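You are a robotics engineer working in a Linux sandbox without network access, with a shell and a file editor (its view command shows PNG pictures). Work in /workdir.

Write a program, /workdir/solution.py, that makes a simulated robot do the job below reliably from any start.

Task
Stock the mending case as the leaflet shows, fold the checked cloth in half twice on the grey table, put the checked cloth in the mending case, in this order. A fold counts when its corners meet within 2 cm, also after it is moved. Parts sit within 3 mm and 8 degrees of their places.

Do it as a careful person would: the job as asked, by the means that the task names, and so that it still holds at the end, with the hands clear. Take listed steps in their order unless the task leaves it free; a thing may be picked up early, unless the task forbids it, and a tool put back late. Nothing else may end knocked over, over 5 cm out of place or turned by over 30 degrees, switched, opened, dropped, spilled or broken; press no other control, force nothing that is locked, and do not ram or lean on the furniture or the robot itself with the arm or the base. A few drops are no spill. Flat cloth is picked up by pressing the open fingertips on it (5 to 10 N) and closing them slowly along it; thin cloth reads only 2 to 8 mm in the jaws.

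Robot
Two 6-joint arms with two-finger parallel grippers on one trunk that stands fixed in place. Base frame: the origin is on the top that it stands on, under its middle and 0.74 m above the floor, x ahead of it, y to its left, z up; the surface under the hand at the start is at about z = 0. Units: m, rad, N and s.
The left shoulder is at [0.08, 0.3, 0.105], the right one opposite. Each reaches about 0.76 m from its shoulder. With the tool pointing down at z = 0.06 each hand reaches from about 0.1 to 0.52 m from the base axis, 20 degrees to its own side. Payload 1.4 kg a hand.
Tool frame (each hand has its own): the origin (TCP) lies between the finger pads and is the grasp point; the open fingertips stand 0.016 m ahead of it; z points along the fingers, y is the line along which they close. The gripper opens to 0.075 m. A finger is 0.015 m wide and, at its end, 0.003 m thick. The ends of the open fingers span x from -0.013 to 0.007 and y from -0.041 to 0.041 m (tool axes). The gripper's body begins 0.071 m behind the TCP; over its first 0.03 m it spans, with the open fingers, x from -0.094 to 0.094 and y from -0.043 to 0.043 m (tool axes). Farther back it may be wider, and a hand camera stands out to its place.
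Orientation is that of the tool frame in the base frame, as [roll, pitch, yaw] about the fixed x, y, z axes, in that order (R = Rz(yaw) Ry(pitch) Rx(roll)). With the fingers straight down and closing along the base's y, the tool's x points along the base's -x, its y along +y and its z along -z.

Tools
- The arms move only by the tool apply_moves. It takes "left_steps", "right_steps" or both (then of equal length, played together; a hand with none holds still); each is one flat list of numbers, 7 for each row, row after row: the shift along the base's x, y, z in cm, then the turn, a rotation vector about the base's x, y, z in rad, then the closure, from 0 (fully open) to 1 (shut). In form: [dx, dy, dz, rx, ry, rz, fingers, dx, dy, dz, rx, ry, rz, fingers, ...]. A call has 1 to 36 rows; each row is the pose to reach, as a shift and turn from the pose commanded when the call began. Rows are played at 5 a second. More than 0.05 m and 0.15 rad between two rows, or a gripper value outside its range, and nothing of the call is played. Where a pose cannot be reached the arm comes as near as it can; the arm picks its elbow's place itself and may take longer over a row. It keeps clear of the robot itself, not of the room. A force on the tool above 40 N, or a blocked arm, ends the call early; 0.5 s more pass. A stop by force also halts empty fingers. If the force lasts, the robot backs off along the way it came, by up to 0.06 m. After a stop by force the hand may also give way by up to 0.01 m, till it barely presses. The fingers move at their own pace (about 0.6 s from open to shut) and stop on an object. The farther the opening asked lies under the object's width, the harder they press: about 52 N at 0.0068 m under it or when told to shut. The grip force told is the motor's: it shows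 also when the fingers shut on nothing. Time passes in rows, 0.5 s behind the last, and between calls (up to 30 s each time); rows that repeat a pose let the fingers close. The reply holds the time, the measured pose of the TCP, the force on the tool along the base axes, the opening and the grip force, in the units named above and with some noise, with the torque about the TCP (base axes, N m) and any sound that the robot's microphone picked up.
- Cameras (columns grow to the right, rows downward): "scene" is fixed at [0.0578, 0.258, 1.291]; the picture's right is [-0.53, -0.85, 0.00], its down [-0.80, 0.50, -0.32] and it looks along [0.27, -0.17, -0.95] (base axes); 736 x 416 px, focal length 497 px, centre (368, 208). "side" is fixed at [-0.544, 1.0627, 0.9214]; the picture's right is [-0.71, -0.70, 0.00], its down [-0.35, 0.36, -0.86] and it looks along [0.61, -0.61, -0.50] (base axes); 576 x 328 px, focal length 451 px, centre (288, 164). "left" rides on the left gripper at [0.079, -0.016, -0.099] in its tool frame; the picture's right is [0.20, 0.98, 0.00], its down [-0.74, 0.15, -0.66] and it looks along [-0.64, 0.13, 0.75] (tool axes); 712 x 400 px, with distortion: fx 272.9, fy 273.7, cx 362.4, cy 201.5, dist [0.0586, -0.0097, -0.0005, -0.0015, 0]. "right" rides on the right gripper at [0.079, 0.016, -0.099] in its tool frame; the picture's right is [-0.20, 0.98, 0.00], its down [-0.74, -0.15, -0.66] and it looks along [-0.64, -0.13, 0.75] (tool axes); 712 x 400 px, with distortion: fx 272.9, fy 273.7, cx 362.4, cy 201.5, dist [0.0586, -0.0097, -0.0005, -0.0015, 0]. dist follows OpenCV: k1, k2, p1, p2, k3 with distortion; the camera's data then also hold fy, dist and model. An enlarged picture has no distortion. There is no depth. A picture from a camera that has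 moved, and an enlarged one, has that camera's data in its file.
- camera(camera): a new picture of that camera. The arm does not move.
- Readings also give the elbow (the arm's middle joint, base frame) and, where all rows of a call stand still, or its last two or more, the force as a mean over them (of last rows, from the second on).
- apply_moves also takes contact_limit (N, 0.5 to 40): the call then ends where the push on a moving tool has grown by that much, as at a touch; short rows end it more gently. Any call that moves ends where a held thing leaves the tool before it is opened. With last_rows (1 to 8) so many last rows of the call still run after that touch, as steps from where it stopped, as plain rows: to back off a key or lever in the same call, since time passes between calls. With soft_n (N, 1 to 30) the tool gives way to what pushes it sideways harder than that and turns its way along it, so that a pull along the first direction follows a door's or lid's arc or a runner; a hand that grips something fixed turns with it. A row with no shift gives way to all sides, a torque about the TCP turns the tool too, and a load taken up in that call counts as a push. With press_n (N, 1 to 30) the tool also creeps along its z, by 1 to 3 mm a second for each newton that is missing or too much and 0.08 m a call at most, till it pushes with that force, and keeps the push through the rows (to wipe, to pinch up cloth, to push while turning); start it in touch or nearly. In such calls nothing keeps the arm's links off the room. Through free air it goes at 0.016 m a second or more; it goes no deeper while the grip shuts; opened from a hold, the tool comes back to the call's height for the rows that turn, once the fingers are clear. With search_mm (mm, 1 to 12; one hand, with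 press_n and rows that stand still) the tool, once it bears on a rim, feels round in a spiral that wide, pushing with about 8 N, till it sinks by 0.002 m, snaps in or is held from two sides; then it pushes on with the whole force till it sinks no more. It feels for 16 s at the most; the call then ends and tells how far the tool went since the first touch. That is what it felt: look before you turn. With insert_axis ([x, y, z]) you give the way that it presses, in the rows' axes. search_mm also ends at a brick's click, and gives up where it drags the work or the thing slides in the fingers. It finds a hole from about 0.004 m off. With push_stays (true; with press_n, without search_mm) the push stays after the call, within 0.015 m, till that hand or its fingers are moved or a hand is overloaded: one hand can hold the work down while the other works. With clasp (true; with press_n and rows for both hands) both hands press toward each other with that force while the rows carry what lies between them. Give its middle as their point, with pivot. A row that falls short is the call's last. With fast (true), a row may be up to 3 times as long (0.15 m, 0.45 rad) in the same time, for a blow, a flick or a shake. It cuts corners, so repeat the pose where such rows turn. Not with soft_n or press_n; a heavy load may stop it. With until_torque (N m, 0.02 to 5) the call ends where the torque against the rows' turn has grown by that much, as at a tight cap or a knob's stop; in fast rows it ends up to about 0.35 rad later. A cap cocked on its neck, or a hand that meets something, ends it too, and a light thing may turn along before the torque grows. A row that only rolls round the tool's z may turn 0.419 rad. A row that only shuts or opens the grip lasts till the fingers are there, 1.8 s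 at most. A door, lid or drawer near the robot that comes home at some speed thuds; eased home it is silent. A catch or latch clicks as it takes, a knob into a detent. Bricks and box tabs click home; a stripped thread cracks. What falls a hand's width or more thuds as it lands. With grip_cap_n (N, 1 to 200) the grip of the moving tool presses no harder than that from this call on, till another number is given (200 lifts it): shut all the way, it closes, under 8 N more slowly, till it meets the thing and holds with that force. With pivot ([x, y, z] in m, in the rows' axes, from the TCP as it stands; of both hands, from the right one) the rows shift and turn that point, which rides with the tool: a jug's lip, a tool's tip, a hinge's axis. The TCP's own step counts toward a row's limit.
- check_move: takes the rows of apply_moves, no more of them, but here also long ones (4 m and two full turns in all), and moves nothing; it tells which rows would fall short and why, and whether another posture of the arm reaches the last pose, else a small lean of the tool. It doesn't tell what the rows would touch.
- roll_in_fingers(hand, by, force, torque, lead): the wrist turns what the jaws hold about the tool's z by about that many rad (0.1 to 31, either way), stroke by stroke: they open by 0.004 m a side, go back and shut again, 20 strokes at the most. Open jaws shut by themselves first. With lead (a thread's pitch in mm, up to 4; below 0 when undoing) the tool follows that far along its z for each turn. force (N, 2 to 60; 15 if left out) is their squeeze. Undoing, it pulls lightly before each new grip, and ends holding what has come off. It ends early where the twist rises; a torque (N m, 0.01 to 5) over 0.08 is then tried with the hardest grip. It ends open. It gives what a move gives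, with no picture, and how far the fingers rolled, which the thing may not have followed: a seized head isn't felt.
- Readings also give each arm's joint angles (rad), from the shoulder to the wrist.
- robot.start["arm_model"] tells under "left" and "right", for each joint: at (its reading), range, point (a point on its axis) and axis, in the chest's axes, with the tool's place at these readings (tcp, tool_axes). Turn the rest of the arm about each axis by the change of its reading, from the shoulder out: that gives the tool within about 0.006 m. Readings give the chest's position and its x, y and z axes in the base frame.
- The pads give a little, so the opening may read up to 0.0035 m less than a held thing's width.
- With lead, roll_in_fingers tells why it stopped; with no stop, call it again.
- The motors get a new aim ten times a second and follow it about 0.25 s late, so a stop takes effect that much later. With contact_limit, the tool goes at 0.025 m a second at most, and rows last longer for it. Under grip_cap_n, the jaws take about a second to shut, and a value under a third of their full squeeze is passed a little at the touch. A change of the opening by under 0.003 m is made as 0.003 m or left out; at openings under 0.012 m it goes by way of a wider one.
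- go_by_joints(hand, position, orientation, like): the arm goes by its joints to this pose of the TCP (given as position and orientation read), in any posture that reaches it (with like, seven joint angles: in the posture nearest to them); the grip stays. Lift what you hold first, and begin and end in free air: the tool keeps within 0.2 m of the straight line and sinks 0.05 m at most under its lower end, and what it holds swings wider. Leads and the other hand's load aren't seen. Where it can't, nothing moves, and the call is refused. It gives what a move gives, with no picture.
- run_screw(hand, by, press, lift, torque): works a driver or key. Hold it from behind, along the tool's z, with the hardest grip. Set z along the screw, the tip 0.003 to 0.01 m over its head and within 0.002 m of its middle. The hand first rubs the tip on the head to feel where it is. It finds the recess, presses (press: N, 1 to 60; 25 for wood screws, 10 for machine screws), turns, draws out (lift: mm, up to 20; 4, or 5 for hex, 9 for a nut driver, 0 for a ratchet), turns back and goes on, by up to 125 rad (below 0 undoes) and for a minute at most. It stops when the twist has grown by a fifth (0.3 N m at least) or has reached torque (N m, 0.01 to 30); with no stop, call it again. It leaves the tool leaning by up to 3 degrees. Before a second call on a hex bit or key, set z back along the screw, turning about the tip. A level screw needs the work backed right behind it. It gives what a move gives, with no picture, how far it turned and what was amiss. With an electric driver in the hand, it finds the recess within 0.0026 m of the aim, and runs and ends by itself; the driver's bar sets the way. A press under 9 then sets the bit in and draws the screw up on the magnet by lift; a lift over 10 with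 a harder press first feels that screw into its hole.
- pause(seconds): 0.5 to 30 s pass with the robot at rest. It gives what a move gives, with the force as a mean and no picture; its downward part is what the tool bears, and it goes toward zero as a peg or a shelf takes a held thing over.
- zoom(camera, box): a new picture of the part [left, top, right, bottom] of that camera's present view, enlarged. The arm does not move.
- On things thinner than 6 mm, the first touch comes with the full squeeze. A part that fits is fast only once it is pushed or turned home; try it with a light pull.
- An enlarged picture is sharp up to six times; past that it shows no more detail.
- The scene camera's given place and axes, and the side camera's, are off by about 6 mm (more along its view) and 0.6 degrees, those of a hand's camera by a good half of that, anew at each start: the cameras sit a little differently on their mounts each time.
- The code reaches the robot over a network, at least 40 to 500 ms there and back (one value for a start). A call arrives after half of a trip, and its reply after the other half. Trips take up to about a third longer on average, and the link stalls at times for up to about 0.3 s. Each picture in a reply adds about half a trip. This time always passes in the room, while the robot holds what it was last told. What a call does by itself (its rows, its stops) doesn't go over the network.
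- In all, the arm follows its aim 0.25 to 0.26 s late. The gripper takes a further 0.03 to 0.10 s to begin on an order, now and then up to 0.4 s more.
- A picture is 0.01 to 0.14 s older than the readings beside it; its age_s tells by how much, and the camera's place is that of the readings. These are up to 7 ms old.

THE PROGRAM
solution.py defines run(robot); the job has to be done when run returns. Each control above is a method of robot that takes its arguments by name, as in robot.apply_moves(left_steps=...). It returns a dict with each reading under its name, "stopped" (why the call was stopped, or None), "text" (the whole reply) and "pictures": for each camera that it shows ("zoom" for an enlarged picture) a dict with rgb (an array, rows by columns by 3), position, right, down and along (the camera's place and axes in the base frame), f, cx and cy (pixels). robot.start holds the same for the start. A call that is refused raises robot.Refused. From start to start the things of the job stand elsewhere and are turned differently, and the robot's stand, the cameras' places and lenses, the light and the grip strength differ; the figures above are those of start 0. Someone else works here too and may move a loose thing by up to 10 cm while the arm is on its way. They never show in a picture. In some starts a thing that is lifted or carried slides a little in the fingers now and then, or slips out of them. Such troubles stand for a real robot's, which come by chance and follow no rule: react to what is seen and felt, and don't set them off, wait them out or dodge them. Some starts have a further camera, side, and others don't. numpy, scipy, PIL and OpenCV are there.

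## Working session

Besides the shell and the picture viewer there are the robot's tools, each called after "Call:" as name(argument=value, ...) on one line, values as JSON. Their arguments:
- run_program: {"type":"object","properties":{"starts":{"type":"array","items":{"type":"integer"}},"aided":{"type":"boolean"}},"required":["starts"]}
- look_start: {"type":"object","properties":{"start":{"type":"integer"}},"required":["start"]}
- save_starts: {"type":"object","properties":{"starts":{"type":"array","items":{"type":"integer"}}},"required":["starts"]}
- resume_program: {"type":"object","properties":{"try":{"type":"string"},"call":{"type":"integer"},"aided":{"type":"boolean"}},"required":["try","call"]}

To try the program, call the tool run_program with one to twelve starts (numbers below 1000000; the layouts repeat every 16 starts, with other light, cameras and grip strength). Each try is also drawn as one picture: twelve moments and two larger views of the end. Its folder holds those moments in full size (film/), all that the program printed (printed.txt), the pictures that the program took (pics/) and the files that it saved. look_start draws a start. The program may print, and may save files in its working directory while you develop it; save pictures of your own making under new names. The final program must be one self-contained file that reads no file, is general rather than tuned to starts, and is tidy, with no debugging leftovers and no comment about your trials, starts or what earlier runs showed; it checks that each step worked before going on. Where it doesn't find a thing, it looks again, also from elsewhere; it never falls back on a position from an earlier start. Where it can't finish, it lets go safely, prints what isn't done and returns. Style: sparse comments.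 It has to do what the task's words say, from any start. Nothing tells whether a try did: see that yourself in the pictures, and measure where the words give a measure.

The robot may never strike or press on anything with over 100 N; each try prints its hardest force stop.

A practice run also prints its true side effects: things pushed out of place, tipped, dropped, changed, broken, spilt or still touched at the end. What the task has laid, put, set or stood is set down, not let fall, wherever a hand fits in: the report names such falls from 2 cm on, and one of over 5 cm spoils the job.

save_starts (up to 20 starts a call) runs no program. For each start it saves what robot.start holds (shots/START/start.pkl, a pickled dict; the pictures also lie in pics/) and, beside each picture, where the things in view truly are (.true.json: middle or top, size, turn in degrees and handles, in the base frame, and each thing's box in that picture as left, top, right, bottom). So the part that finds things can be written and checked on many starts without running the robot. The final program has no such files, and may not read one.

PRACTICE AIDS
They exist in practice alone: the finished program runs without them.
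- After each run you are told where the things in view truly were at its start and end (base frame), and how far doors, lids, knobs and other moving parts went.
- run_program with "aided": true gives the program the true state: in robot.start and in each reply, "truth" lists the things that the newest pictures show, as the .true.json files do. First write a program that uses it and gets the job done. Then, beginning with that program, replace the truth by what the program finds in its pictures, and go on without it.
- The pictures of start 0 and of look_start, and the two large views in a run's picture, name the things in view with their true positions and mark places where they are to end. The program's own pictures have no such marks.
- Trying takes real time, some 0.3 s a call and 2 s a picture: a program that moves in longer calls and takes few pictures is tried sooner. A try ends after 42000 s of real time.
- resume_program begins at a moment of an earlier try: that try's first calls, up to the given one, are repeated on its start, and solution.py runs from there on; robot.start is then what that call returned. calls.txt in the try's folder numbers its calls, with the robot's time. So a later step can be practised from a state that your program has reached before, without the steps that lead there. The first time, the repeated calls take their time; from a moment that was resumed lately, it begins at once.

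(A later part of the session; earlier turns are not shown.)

```bash
cd /workdir && grep -n "def save_state" -A22 src/dev_hooks.py | cut -c1-220; grep -l "load_state" x/*.py | tail -n 3; grep -h "STATE\|saved" runs/211_start4{06,08,12,09,04}/log.txt | head -20
```

```text
30:def save_state(obj, rig, tag):
31-    robot, rig.robot = rig.robot, None
32-    def plain(o, memo={}):
33-        return o
34-    class P(pickle.Pickler):
35-        def persistent_id(self, o):
36-            return o.__name__ if isinstance(o, type) and globals().get(o.__name__) is o and o.__module__ == Rig.__module__ else None
37-    with open(f'state_{tag}.pkl', 'wb') as f: P(f).dump(obj)
38-    rig.robot = robot; dev('STATE', tag)
39-def load_state(data):
40-    import io
41-    class U(pickle.Unpickler):
42-        def persistent_load(self, name): return globals()[name]
43-    return U(io.BytesIO(data)).load()
44-def resume(robot):
45-    robot.start = {**robot.start, **robot.pause(seconds=.5)} if 'left_position' not in robot.start else robot.start
46-    st = min(map(load_state, globals().get('STATES') or [STATE]), key=lambda s: sum(norm(np.array(getattr(s, 'rig', s).reading[k]) - robot.start[k]) for k in ('left_position', 'right_position')) + .01 * abs(getattr(s,
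47-    for a in rig.arms:
48-        a.opening = a.gap if a.read('finger_force') < 3 else 0
49-        if norm(place(a.aim) - place(a.read_pose)) > .012: a.retake_aim()
50-    return st, rig
51-def dev_cloth(tag):
52-    for c in D['truth']:
x/_ids.py
25 49s  STATE ready1
66 133s  STATE fold1
101 204s  STATE ready2
212 377s  STATE fold2
226 409s  STATE slid
33 62s  STATE ready1
73 164s  STATE fold1
124 267s  STATE ready2
235 444s  STATE fold2
251 479s  STATE slid
33 57s  STATE ready1
74 144s  STATE fold1
107 214s  STATE ready2
203 376s  STATE ready2
333 580s  STATE fold2
357 627s  STATE slid
23 42s  STATE ready1
63 117s  STATE fold1
80 152s  STATE ready2
166 272s  STATE fold2
```

```bash
cd /workdir; grep -n "def pressing" -A14 src/5_robot.py
```

```text
237:    def pressing(self, tool, force, push=0 * Z):
238-        """The pose to command so that the soft joints press the fingertips down with this force, and push them aside."""
239-        joints = backward(self.root, tool)
240-        levers = (tip(forward(self.root, joints + 1e-4 * np.eye(6))) - tip(tool)) / 1e-4
241-        return forward(self.root, joints + levers @ (push - force * Z) / STIFFNESS)
242-
243-    def leaning(self, tools):
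244-        """The poses, smoothly leant outward about the fingertips where they are out of reach."""
245-        leans, rows = np.arange(0, 1.2, .03), np.arange(len(tools))
246-        axes = np.cross(self.outward(tip(np.array(tools))), Z)
247-        needed = np.array([leans[self.reaches(swung(tool, np.outer(leans, axis)), .04).argmax()]
248-                           for tool, axis in zip(tools, axes)])
249-        needed = (needed - .05 * abs(rows[:, None] - rows)).max(1)
250-        return [swung(tool, lean * axis) for tool, lean, axis in zip(tools, needed, axes)]
251-
```

```bash
cd /workdir && cat > t231.py <<'EOF'
from t230 import *
R=[r for r in ROWS if r['k']==0]
print(len(R),'miss',sum(r['beh']>.12 for r in R))
def tab(name,f,edges):
    print(name,*['%g..%g:%d/%d'%(a,b,sum(r['beh']>.12 for r in R if a<=f(r)<b),sum(a<=f(r)<b for r in R)) for a,b in zip(edges,edges[1:])])
tab('c30x',lambda r:r['c30'][0],[-20,-4,-2,0,2,4,6,8,20])
tab('c30y',lambda r:r['c30'][1],[-30,-6,-3,0,3,6,30])
tab('tipx',lambda r:r['tip'][0],[0,9,11,13,15,17,30])
tab('tipy',lambda r:r['tip'][1],[0,24,26,28,30,32,34,50])
tab('m2x',lambda r:r['m2'][0],[-40,-15,-10,-7,-5,-3,10])
tab('mt',lambda r:r['mt'][0],[0,10,12,14,16,18,30])
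for r in R:
    if r['beh']>.12: print(r['name'],*[k+' %3.0f,%3.0f'%tuple(r[k]) for k in('tip','c30','mt','m0','m3','m1','m2')])
EOF
python3 t231.py '1[7-9][0-9]|20[0-7]'
```

```text
232 miss 20
c30x -20..-4:0/0 -4..-2:0/0 -2..0:0/0 0..2:0/1 2..4:0/0 4..6:0/1 6..8:0/1 8..20:20/229
c30y -30..-6:3/12 -6..-3:1/22 -3..0:8/88 0..3:7/82 3..6:0/14 6..30:0/13
tipx 0..9:6/15 9..11:3/40 11..13:5/100 13..15:4/61 15..17:2/14 17..30:0/1
tipy 0..24:0/2 24..26:0/3 26..28:0/23 28..30:1/75 30..32:8/79 32..34:5/33 34..50:5/15
m2x -40..-15:0/0 -15..-10:5/8 -10..-7:5/23 -7..-5:5/61 -5..-3:2/81 -3..10:3/59
mt 0..10:3/6 10..12:4/10 12..14:5/32 14..16:2/56 16..18:4/63 18..30:2/65
171/2 tip   8, 35 c30  16, -1 mt  17,  2 m0  18, 18 m3  -1, 13 m1  -4,  1 m2  -4,  1
176/322 tip  10, 30 c30  15, -1 mt  17,  3 m0  20, 15 m3   6, 15 m1  -3,  3 m2  -4,  2
176/466 tip   9, 33 c30  13,  2 mt  17,  2 m0  19, 16 m3   4,  2 m1  -3,  5 m2  -2,  5
177/415 tip   1, -5 c30   8,-37 mt   7,  3 m0   0,  0 m3   0, -1 m1   0,  0 m2   0,  0
177/503 tip   8, 33 c30  13, -0 mt  20,  3 m0  21, 13 m3   4, 12 m1  -2,  2 m2  -2,  2
177/508 tip  11, 29 c30  13,  1 mt   5,  2 m0  -6, 15 m3 -10,  6 m1  -7, -5 m2  -7, -5
181/408 tip  16, 31 c30  11, -1 mt  10,  5 m0  21,  7 m3   5,  9 m1  -7, -3 m2 -11, -7
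183/13 tip  12, 32 c30  11,  3 mt  12,  5 m0  13,  5 m3  -5, 14 m1  -7, -1 m2 -11, -5
185/511 tip  12, 31 c30  14, -7 mt  14,  3 m0  20,  3 m3  -5, 10 m1  -9,  5 m2 -13,  2
185/515 tip  12, 33 c30  12,  2 mt  13,  3 m0  19, 10 m3  -0, 11 m1  -6, -1 m2  -8, -2
189/522 tip  13, 32 c30  11, -3 mt  12,  2 m0  11,  6 m3  -1, -0 m1  -6,  3 m2  -5,  3
191/540 tip  16, 37 c30  13,  1 mt  19,  4 m0  10, 26 m3   5,  7 m1  -6,  5 m2  -6,  6
192/2 tip   7, 35 c30  12,  1 mt  13,  2 m0   7,  6 m3  -4, 13 m1  -6,  8 m2  -6,  8
192/405 tip  14, 31 c30  12,  0 mt  12,  3 m0  16,  0 m3  -5, 22 m1  -9,  5 m2 -14, -1
192/415 tip  13, 31 c30  14, -2 mt  14,  3 m0  18,  7 m3   4,  5 m1  -7,  2 m2  -8,  1
207/13 tip  10, 32 c30  11, -3 mt  15,  2 m0  11,  4 m3  -1, 15 m1  -7,  3 m2  -8,  3
207/403 tip   7, 35 c30  14, -8 mt  14,  3 m0   7,  4 m3 -14, 14 m1  -8,  2 m2 -14, -4
207/404 tip  13, 35 c30  14, -6 mt  15,  2 m0  17,  8 m3  -1, 19 m1  -7, -2 m2  -6, -1
207/408 tip   7, 32 c30  12, -3 mt  17,  3 m0  13,  5 m3  -3, 13 m1  -7, -1 m2  -6, -5
207/410 tip  14, 33 c30  11, -2 mt  11,  2 m0   6,  4 m3  -4, 12 m1  -6,  0 m2  -7, -3
```

```bash
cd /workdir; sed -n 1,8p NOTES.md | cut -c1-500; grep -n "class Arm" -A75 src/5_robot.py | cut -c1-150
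```

```text
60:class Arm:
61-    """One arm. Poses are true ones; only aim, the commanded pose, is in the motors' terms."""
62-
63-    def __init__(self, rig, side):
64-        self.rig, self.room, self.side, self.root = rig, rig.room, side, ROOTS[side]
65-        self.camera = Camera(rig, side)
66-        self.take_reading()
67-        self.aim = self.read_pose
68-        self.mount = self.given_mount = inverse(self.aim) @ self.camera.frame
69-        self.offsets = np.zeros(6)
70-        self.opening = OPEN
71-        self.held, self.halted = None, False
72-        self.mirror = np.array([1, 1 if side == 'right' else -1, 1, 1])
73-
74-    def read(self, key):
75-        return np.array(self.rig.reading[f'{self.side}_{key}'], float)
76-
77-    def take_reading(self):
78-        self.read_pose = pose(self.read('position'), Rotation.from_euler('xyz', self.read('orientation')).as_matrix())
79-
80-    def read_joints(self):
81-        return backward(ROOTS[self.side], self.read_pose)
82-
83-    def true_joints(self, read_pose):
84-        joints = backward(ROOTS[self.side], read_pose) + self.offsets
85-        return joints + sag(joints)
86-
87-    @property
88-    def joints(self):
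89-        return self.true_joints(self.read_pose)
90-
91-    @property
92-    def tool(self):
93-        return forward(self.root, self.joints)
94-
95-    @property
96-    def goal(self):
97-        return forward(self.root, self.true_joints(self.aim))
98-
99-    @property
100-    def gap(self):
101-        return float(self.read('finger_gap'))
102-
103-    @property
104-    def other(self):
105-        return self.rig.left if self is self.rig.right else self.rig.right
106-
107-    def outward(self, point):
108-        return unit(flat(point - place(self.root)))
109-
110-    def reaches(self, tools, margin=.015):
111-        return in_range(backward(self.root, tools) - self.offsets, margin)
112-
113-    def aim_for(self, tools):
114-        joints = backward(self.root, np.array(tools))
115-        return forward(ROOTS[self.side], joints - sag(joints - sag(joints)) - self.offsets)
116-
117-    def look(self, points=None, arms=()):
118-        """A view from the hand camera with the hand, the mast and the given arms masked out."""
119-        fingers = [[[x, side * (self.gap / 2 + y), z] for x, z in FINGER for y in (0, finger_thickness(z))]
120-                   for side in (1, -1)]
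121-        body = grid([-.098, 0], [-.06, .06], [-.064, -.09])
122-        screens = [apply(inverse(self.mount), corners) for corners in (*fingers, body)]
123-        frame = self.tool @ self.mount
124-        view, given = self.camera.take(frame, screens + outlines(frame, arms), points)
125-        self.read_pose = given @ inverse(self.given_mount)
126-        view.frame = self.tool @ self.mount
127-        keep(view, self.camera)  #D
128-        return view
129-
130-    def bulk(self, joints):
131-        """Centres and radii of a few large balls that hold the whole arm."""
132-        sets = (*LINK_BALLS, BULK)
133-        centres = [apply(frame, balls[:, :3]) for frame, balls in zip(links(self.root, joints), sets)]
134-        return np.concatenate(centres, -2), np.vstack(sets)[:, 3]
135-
```

```bash
cd /workdir && grep -E "^(10[5-9]|11[0-9]|12[0-9]) " runs/211_start412/log.txt | tr -s ' ' | grep -v "move l" | cut -c1-200; echo; grep -E "^(11[2-9]|12[0-9]|13[0-3]) " runs/210_start412/log.txt | tr -s ' ' | grep -v "move l"| cut -c1-200; grep -h "corner r pinch" runs/21[01]*/log.txt | awk '{print $6}' | tr '\n' ' '
```

```text
106 214s move r 15 [ 419.1 -112.8 167.6] F [2.0, 1.9, 2.1] gap 0.0 39.0
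107 214s view 15 scene survey
107 214s cloth sheet [246. 137.] -1.36 [175. 339.] 0.91 | 03:-6,1 z1,3 12:-6,-2 z1,3 | max 6 0.014 0.53
107 214s splays 0.6 0.63
107 214s STATE ready2
109 218s move r 4 [ 419.7 -113.4 167.3] F [2.9, 1.4, 1.1] gap 0.0399 0.1
113 228s move r 16 [393.1 24.9 70.3] F [-3.9, -2.8, -1.2] gap 0.0399 0.0
115 231s move r 4 [392.9 25.4 69.9] F [-2.8, -1.1, -0.8] gap 0.033 0.0
116 234s move r 8 [421.1 101.3 59.3] F [-5.2, -3.0, -0.5] gap 0.033 0.0
117 234s view 16 scene overview
118 234s view 17 left see_corners
118 234s NOTE width 168.6
118 234s corner l pinch
119 234s view 18 right see_corners
119 234s corner r pinch 0:6,-7,1 3:-0,-6,3
120 238s TIGHT r ['pinch', 'settle', 'quiver', 'follow'] 10 [ 0.43 -0.02 0.05] own 205 range 0.34
121 242s move r 13 [415.4 123. 30.1] F [-3.1, -3.2, -1.5] gap 0.033 0.0
121 242s TIGHT r ['make', 'take_up', 'pinch', 'press'] -20 [ 0.41 -0.05 0. ] own 204 range 0.37
122 244s move r 5 [416.5 121.9 16.5] F [1.5, 0.9, 14.8] gap 0.0328 0.0
123 244s now pressed 432,98,1 106,27,1 100,25,3 426,99,3 | 381,238,1 414,131,4
123 244s TIGHT r ['fold', 'make', 'take_up', 'pinch'] -18 [ 0.39 -0.05 0.01] own 202 range 0.38
124 245s move r 1 [416. 120.8 14.1] F [7.0, 4.1, 14.2] gap 0.0326 0.0
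125 245s now loaded 432,98,1 106,27,1 100,25,3 425,100,4 | 379,237,1 413,130,2
125 245s TIGHT r ['make', 'take_up', 'pinch', 'squeeze'] -18 [ 0.39 -0.05 0.01] own 199 range 0.36
126 250s move r 17 {'grip_cap_n': 200} [408. 120.6 14.4] F [4.8, 2.3, 14.2] gap 0.0063 14.0
127 250s now shut 420,105,15 109,39,1 105,38,3 418,110,26 | 370,230,2 405,130,2
127 250s TIGHT r ['make', 'take_up', 'pinch', 'carry'] -13 [ 0.39 -0.05 0.01] own 207 range 0.42
128 255s move r 19 [406.4 122.5 25.1] F [-1.5, -1.4, -0.4] gap 0.0015 57.0
128 255s GAP 2.0 1.5
129 257s move r 5 [393.3 121.3 45.3] F [2.4, 1.9, 0.4] gap 0.0015 57.2

114 227s move r 16 [393.3 25.6 69.7] F [-3.6, -2.8, -0.9] gap 0.0399 0.1
116 230s move r 4 [393.3 25.6 69.7] F [-2.9, -1.5, -0.5] gap 0.0399 0.0
117 233s move r 9 [417.1 101.6 61.8] F [-2.6, -2.5, 0.1] gap 0.0399 0.0
118 233s view 16 scene overview
119 233s view 17 left see_corners
119 233s NOTE width 169.6
119 233s corner l see_corners
120 233s view 18 right see_corners
120 233s corner r see_corners 0:4,-4,1 3:-2,-1,3
121 238s TIGHT r ['pinch', 'settle', 'quiver', 'follow'] 10 [ 0.42 -0.02 0.05] own 215 range 0.42
122 241s move r 13 [413.9 117.9 25.1] F [-2.9, -2.8, -0.2] gap 0.0399 0.1
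122 241s TIGHT r ['fold', 'make', 'take_up', 'pinch'] -19 [ 0.41 -0.05 0. ] own 213 range 0.44
123 243s move r 5 [415.1 115.6 14.1] F [0.3, 0.8, 15.2] gap 0.0398 0.0
124 243s now pressed 433,97,1 106,29,1 101,27,3 427,100,3 | 386,240,1 412,125,1
125 243s view 19 left dev_look
126 243s view 20 right dev_look
126 243s TIGHT r ['fold', 'make', 'take_up', 'pinch'] -18 [ 0.39 -0.06 0.01] own 210 range 0.43
127 245s move r 1 [413.1 115.2 13. ] F [5.4, 2.0, 15.1] gap 0.0399 0.1
128 245s now loaded 433,97,1 106,29,1 101,27,3 426,100,3 | 384,239,0 411,125,0
128 245s TIGHT r ['make', 'take_up', 'pinch', 'squeeze'] -18 [ 0.39 -0.06 0.01] own 207 range 0.42
129 250s move r 17 {'grip_cap_n': 200} [397.5 114.1 13.5] F [4.7, 1.9, 14.5] gap 0.0043 16.9
130 250s now shut 413,108,13 112,28,1 107,26,3 405,110,26 | 367,234,2 394,124,1
131 250s view 21 left dev_look
132 250s view 22 right dev_look
132 250s TIGHT r ['make', 'take_up', 'pinch', 'carry'] -12 [ 0.38 -0.06 0.01] own 210 range 0.47
133 256s move r 18 [397.8 116.4 23.9] F [-2.1, -1.3, -0.8] gap 0.0032 12.0
133 256s GAP 2.6 3.2
0:2,0,1 0:4,-1,1 0:1,-4,1 0:1,-1,1 0:2,-1,1 0:2,0,1 0:1,1,1 0:1,-1,1 0:-2,2,1 0:2,-1,1 0:3,-1,1 0:6,-7,1 0:3,-6,1 0:2,-4,1 0:1,-2,1 0:4,-8,1 0:-1,-6,4 0:-0,-1,1 0:2,1,1 0:2,-1,1 
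```

```bash
cd /workdir && ./lg 210_start404 'now (pressed|loaded|shut|checked)' | tail -n 4 | cut -c1-120; ls runs/210_start404/pics | sed -n 1,200p | tr '\n' ' ' | cut -c1-1500; cat t223.py | cut -c1-250
```

```text
98 202s now pressed 461,-65,1 127,-84,1 124,-84,3 455,-62,3 | 429,84,-3 446,-38,2
102 204s now loaded 460,-65,1 127,-84,1 124,-84,3 455,-62,3 | 426,84,-3 443,-37,2
104 209s now shut 438,-42,15 134,-85,1 140,-91,3 438,-34,26 | 413,81,-2 434,-34,2
110 216s now checked 428,-42,43 134,-80,1 140,-86,3 427,-35,54 | 410,79,34 426,-32,33
000_left.json 000_left.png 000_right.json 000_right.png 000_scene.json 000_scene.png 000_side.json 000_side.png 008_zoom.json 008_zoom.png 030_zoom.json 030_zoom.png 041_zoom.json 041_zoom.png 042_zoom.json 042_zoom.png 043_zoom.json 043_zoom.png 046_zoom.json 046_zoom.png 047_zoom.json 047_zoom.png 052_scene.json 052_scene.png 055_scene.json 055_scene.png 057_scene.json 057_scene.png 064_scene.json 064_scene.png 066_scene.json 066_scene.png 068_scene.json 068_scene.png 071_scene.json 071_scene.png 073_zoom.json 073_zoom.png 074_zoom.json 074_zoom.png 080_zoom.json 080_zoom.png 101_zoom.json 101_zoom.png 113_zoom.json 113_zoom.png 114_zoom.json 114_zoom.png 115_zoom.json 115_zoom.png 120_scene.json 120_scene.png 121_zoom.json 121_zoom.png 122_zoom.json 122_zoom.png 124_scene.json 124_scene.png 126_scene.json 126_scene.png 127_zoom.json 127_zoom.png 128_zoom.json 128_zoom.png 131_zoom.json 131_zoom.png 132_scene.json 132_scene.png 133_zoom.json 133_zoom.png 134_zoom.json 134_zoom.png 136_scene.json 136_scene.png 137_zoom.json 137_zoom.png 138_zoom.json 138_zoom.png 140_scene.json 140_scene.png 141_zoom.json 141_zoom.png 142_zoom.json 142_zoom.png 144_scene.json 144_scene.png 145_zoom.json 145_zoom.png 146_zoom.json 146_zoom.png 147_zoom.json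 147_zoom.png 148_zoom.json 148_zoom.png 152_zoom.json 152_zoom.png 153_zoom.json 153_zoom.png 154_zoom.json 154_zoom.png 156_zoom.json 156_zoom.png 157_scene.json 157_scene.png 160_zoom.json 160_zoom.png 161_zoom.json 161_zoom.png 162_zoom
"""t223.py CAM FROM TO idx,idx RUN/START...: views of one camera between two states"""
from devlib import *
import re,os
cam,a,b,idx=sys.argv[1:5]; rows=[]
for name in sys.argv[5:]:
    name=name.replace('/','_start'); t=open(f'runs/{name}/log.txt').read()
    N=lambda k,d:int((re.findall(rf'(\d+) \d+s +STATE {k}',t) or [d])[-1])
    R=[v for v in runviews(name) if v['camera']==cam and N(a,0)<v['n']<=N(b,9999)]
    print(name,[v['who'][-1][:7] for v in R]); ims=[]; I=[int(i) for i in idx.split(',')]; W=min(1900//len(I),560)
    for i in I:
        im=cv2.imread(R[min(i,len(R)-1)]['file'])
        if cam!='scene': im=im[0:300,90:620]
        im=cv2.resize(np.clip(im*(220/np.percentile(im,98)),0,255).astype(np.uint8),(W,W*9//16),interpolation=cv2.INTER_AREA); ims.append(im)
    cv2.putText(ims[0],name,(5,14),0,.45,(0,255,255),1); rows.append(np.hstack(ims))
cv2.imwrite('v/a.png',np.vstack(rows))
```

```bash
cd /workdir && python3 t223.py right ready2 fold2 1,2,3 210/404 210/403 210/400 210/401 | cut -c1-150; cp v/a.png v/b.png;  python3 t223.py left ready2 fold2 1,2,3 210/404 210/403 >/dev/null
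```

```text
210_start404 ['see_cor', 'dev_loo', 'dev_loo', 'missed', 'dev_loo', 'dev_loo', 'dev_loo', 'dev_loo', 'track_l', 'track_l', 'pull_to', 'shortfa', 'trac
210_start403 ['see_cor', 'dev_loo', 'dev_loo', 'missed', 'dev_loo', 'dev_loo', 'dev_loo', 'dev_loo', 'track_l', 'track_l', 'pull_to', 'shortfa', 'trac
210_start400 ['see_cor', 'dev_loo', 'dev_loo', 'missed', 'dev_loo', 'see_cor', 'dev_loo', 'dev_loo', 'missed', 'dev_loo', 'see_cor', 'dev_loo', 'dev_l
210_start401 ['see_cor', 'dev_loo', 'dev_loo', 'missed', 'dev_loo', 'dev_loo', 'dev_loo', 'dev_loo', 'track_l', 'track_l', 'pull_to', 'shortfa', 'trac
```

View /workdir/v/b.png

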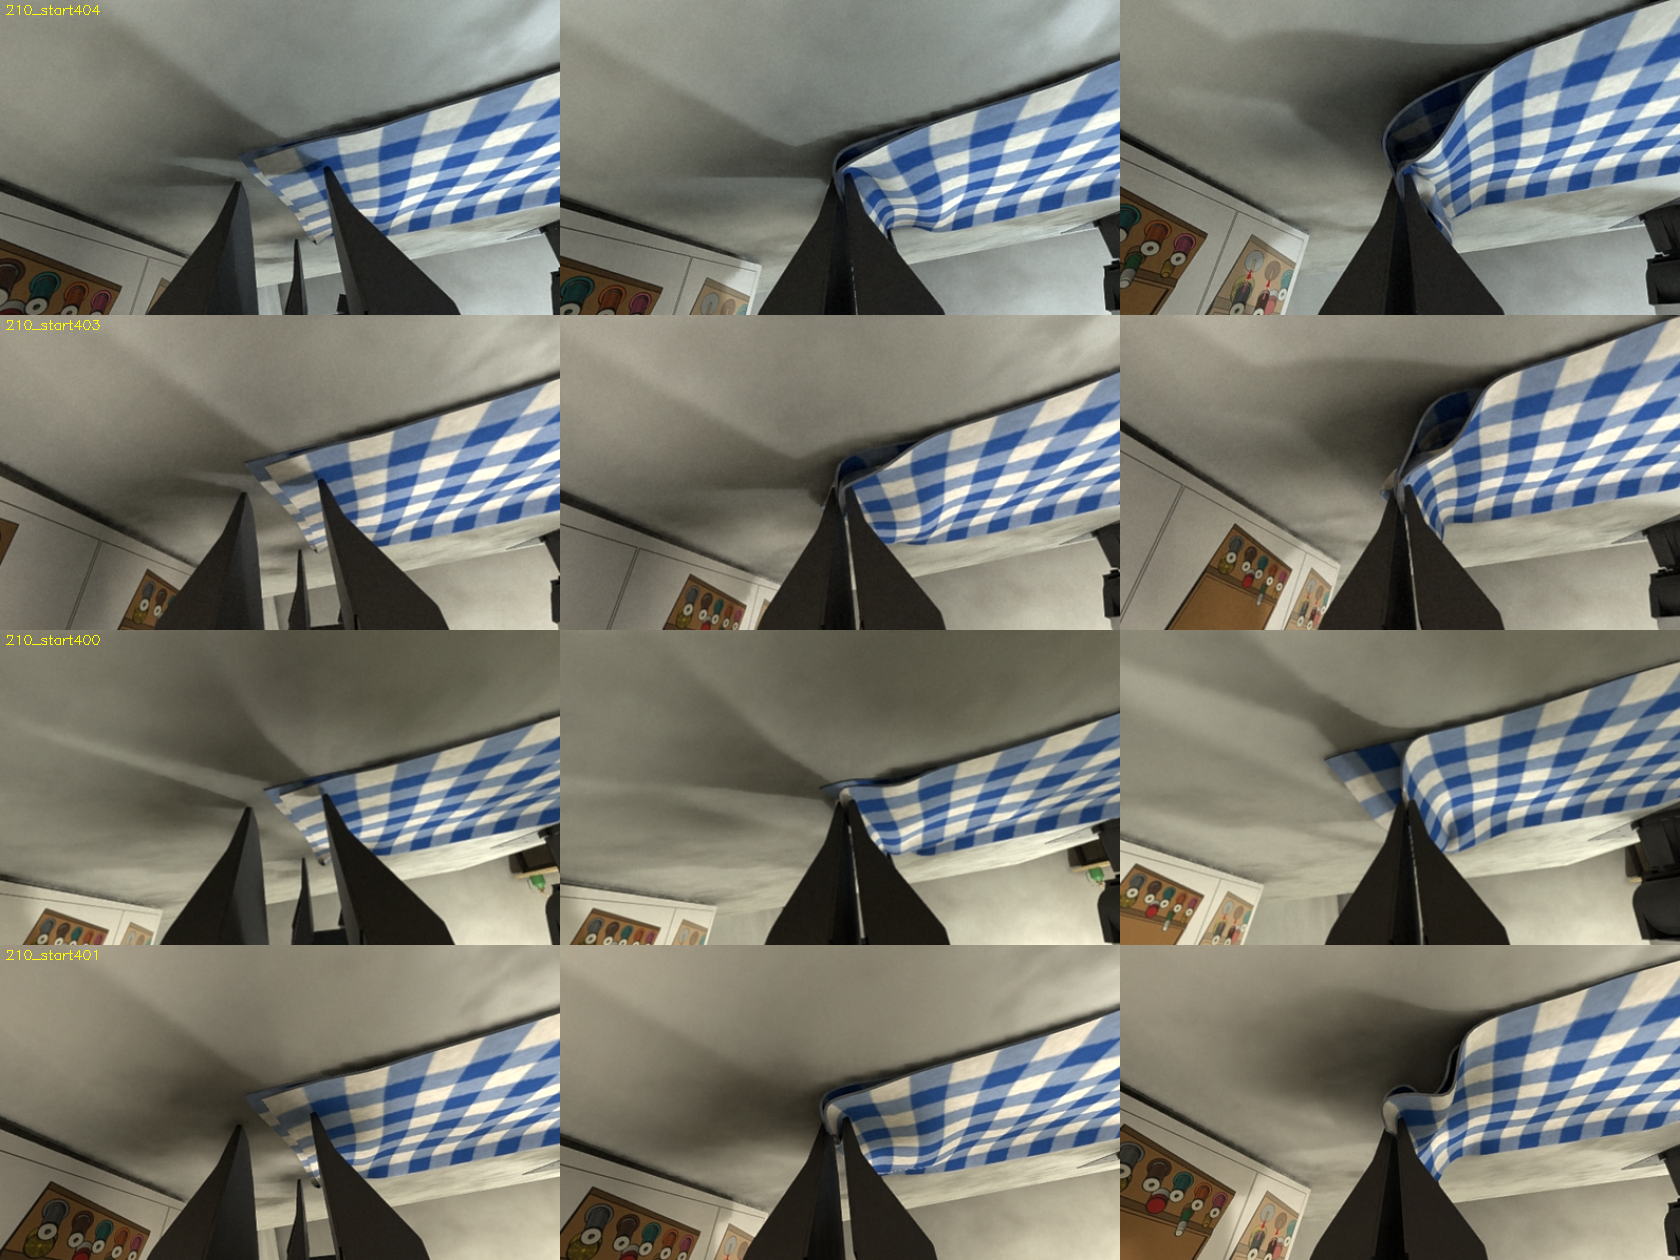

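View /workdir/v/a.png

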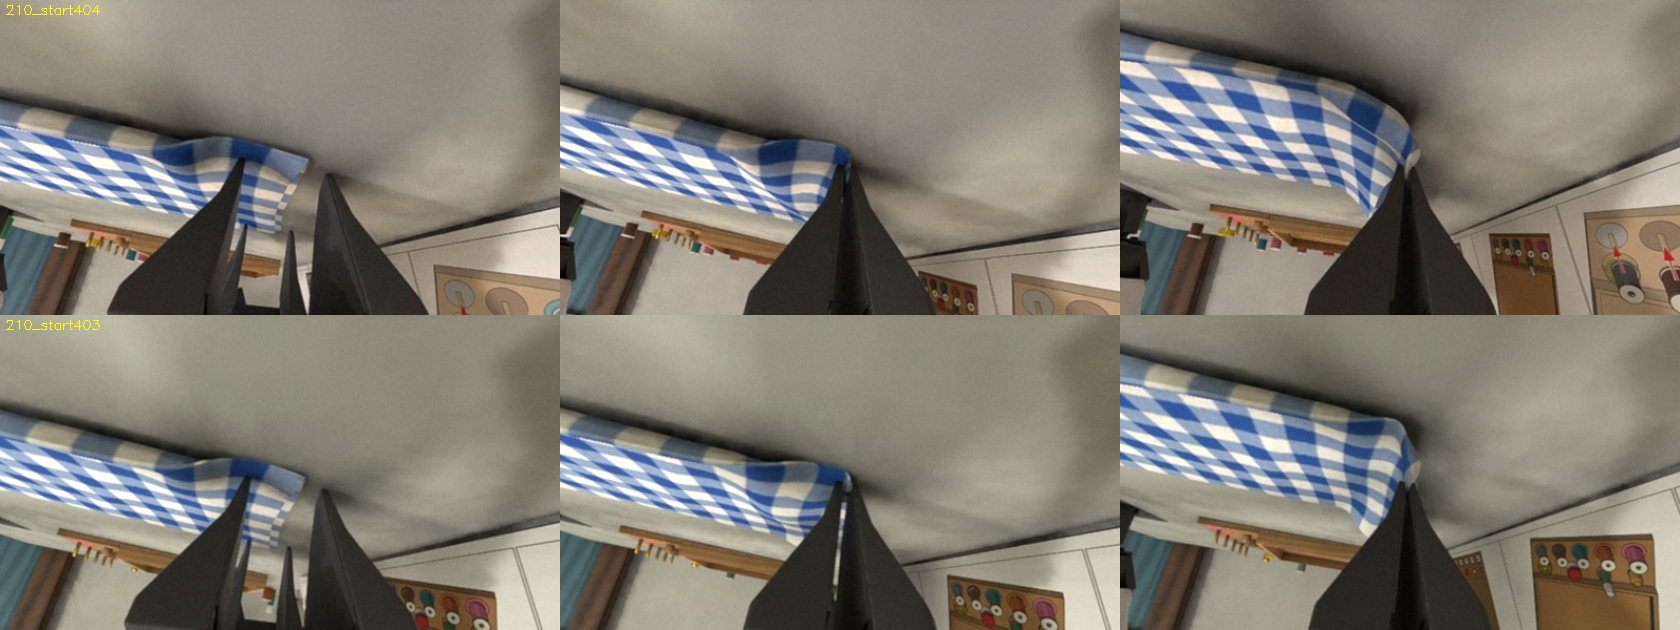

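```bash
cd /workdir && sed -n 75p src/dev_hooks.py | cut -c200-600; cat > e.py <<'EOF'
from ed import *
f='7_cloth.py'
sub(f,'height, -.0022 / max(gap, .025), -gap)','height, -self.STEP / max(gap, .025), -gap)')
sub(f,'self.FORCE, 2 * self.onward)','self.FORCE, self.PUSH * self.onward)')
sub(f,'''    DEPTHS, TILT, LANDING = (.024, .025), .35, -.0225
''','''    DEPTHS, STEP, PUSH = (.024, .024), .0022, 2
    TILT, LANDING = .35, -.0225
''')
sub(f,'0, (.028, .030), (.6, .55), 14','0, (.028, .028), (.6, .55), 14')
sub('dev_hooks.py','def dev_room(arm, tools):',"""    if T.get('now') and tag in ('pressed', 'loaded', 'shut'): dev('NOTE lean', tag, *[a.tool[2, 1] * np.sign(-a.tool[0, 1]) * 1000 for a in rig.arms])
def dev_room(arm, tools):""")
EOF
python3 e.py; sed -i "s/LANDING = .\*.35, /LANDING = .*.35, /" t193.py
cat > x/var.py <<'EOF'
VAR={n:dict(look=1,stow=0,STEP=s,FORCE=f,PUSH=p) for ns,s,f,p in [((404,406,401),.0008,14,2),((403,405,410),.0036,14,2),((408,412,409),.0022,22,3),((400,414,415),.0013,22,3)] for n in ns}
EOF
python3 bx.py x/var.py x/c20.py && python3 -u mock.py 400 403 | grep -v "TIGHT.*\(press\|pinch\|missed\)"
```

```text
r a in rig.arms for x in [tip(a.tool) * 1000]])
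2823 lines
== 400
18 32s  slide [0.3    0.1657 0.    ] -0.2 left right [0.34 0.34 0.29 0.29] [0.34 0.1  0.25 0.05] expect sheet [307. 170.] 0.02 [340. 340.] 0.93
60 132s  slide [0.2404 0.135  0.    ] -1.3508 left right [0.36 0.3  0.41 0.19] [0.36 0.06 0.18 0.14] expect sheet [298. 166.] -1.29 [166. 333.] 1.00
75 163s  slide [0.2404 0.135  0.    ] -0.0643 left right [0.41 0.2  0.36 0.16] [0.18 0.13 0.12 0.11] expect sheet [249. 139.] -1.34 [166. 333.] 1.00
123 281s  END [ 0.2666 -0.1449  0.    ]
== 403
17 29s  slide [0.3    0.0252 0.    ] -0.2 left right [0.31 0.09 0.32 0.14] [ 0.31 -0.15  0.28 -0.09] expect sheet [300.  18.] 0.02 [340. 340.] 0.93
59 131s  slide [0.28   0.0052 0.    ] -1.5708 left right [0.36 0.16 0.4  0.01] [ 0.36 -0.08  0.16  0.01] expect sheet [284.   4.] -1.51 [166. 333.] 1.00
108 248s  END [ 0.2087 -0.3915  0.    ]
```

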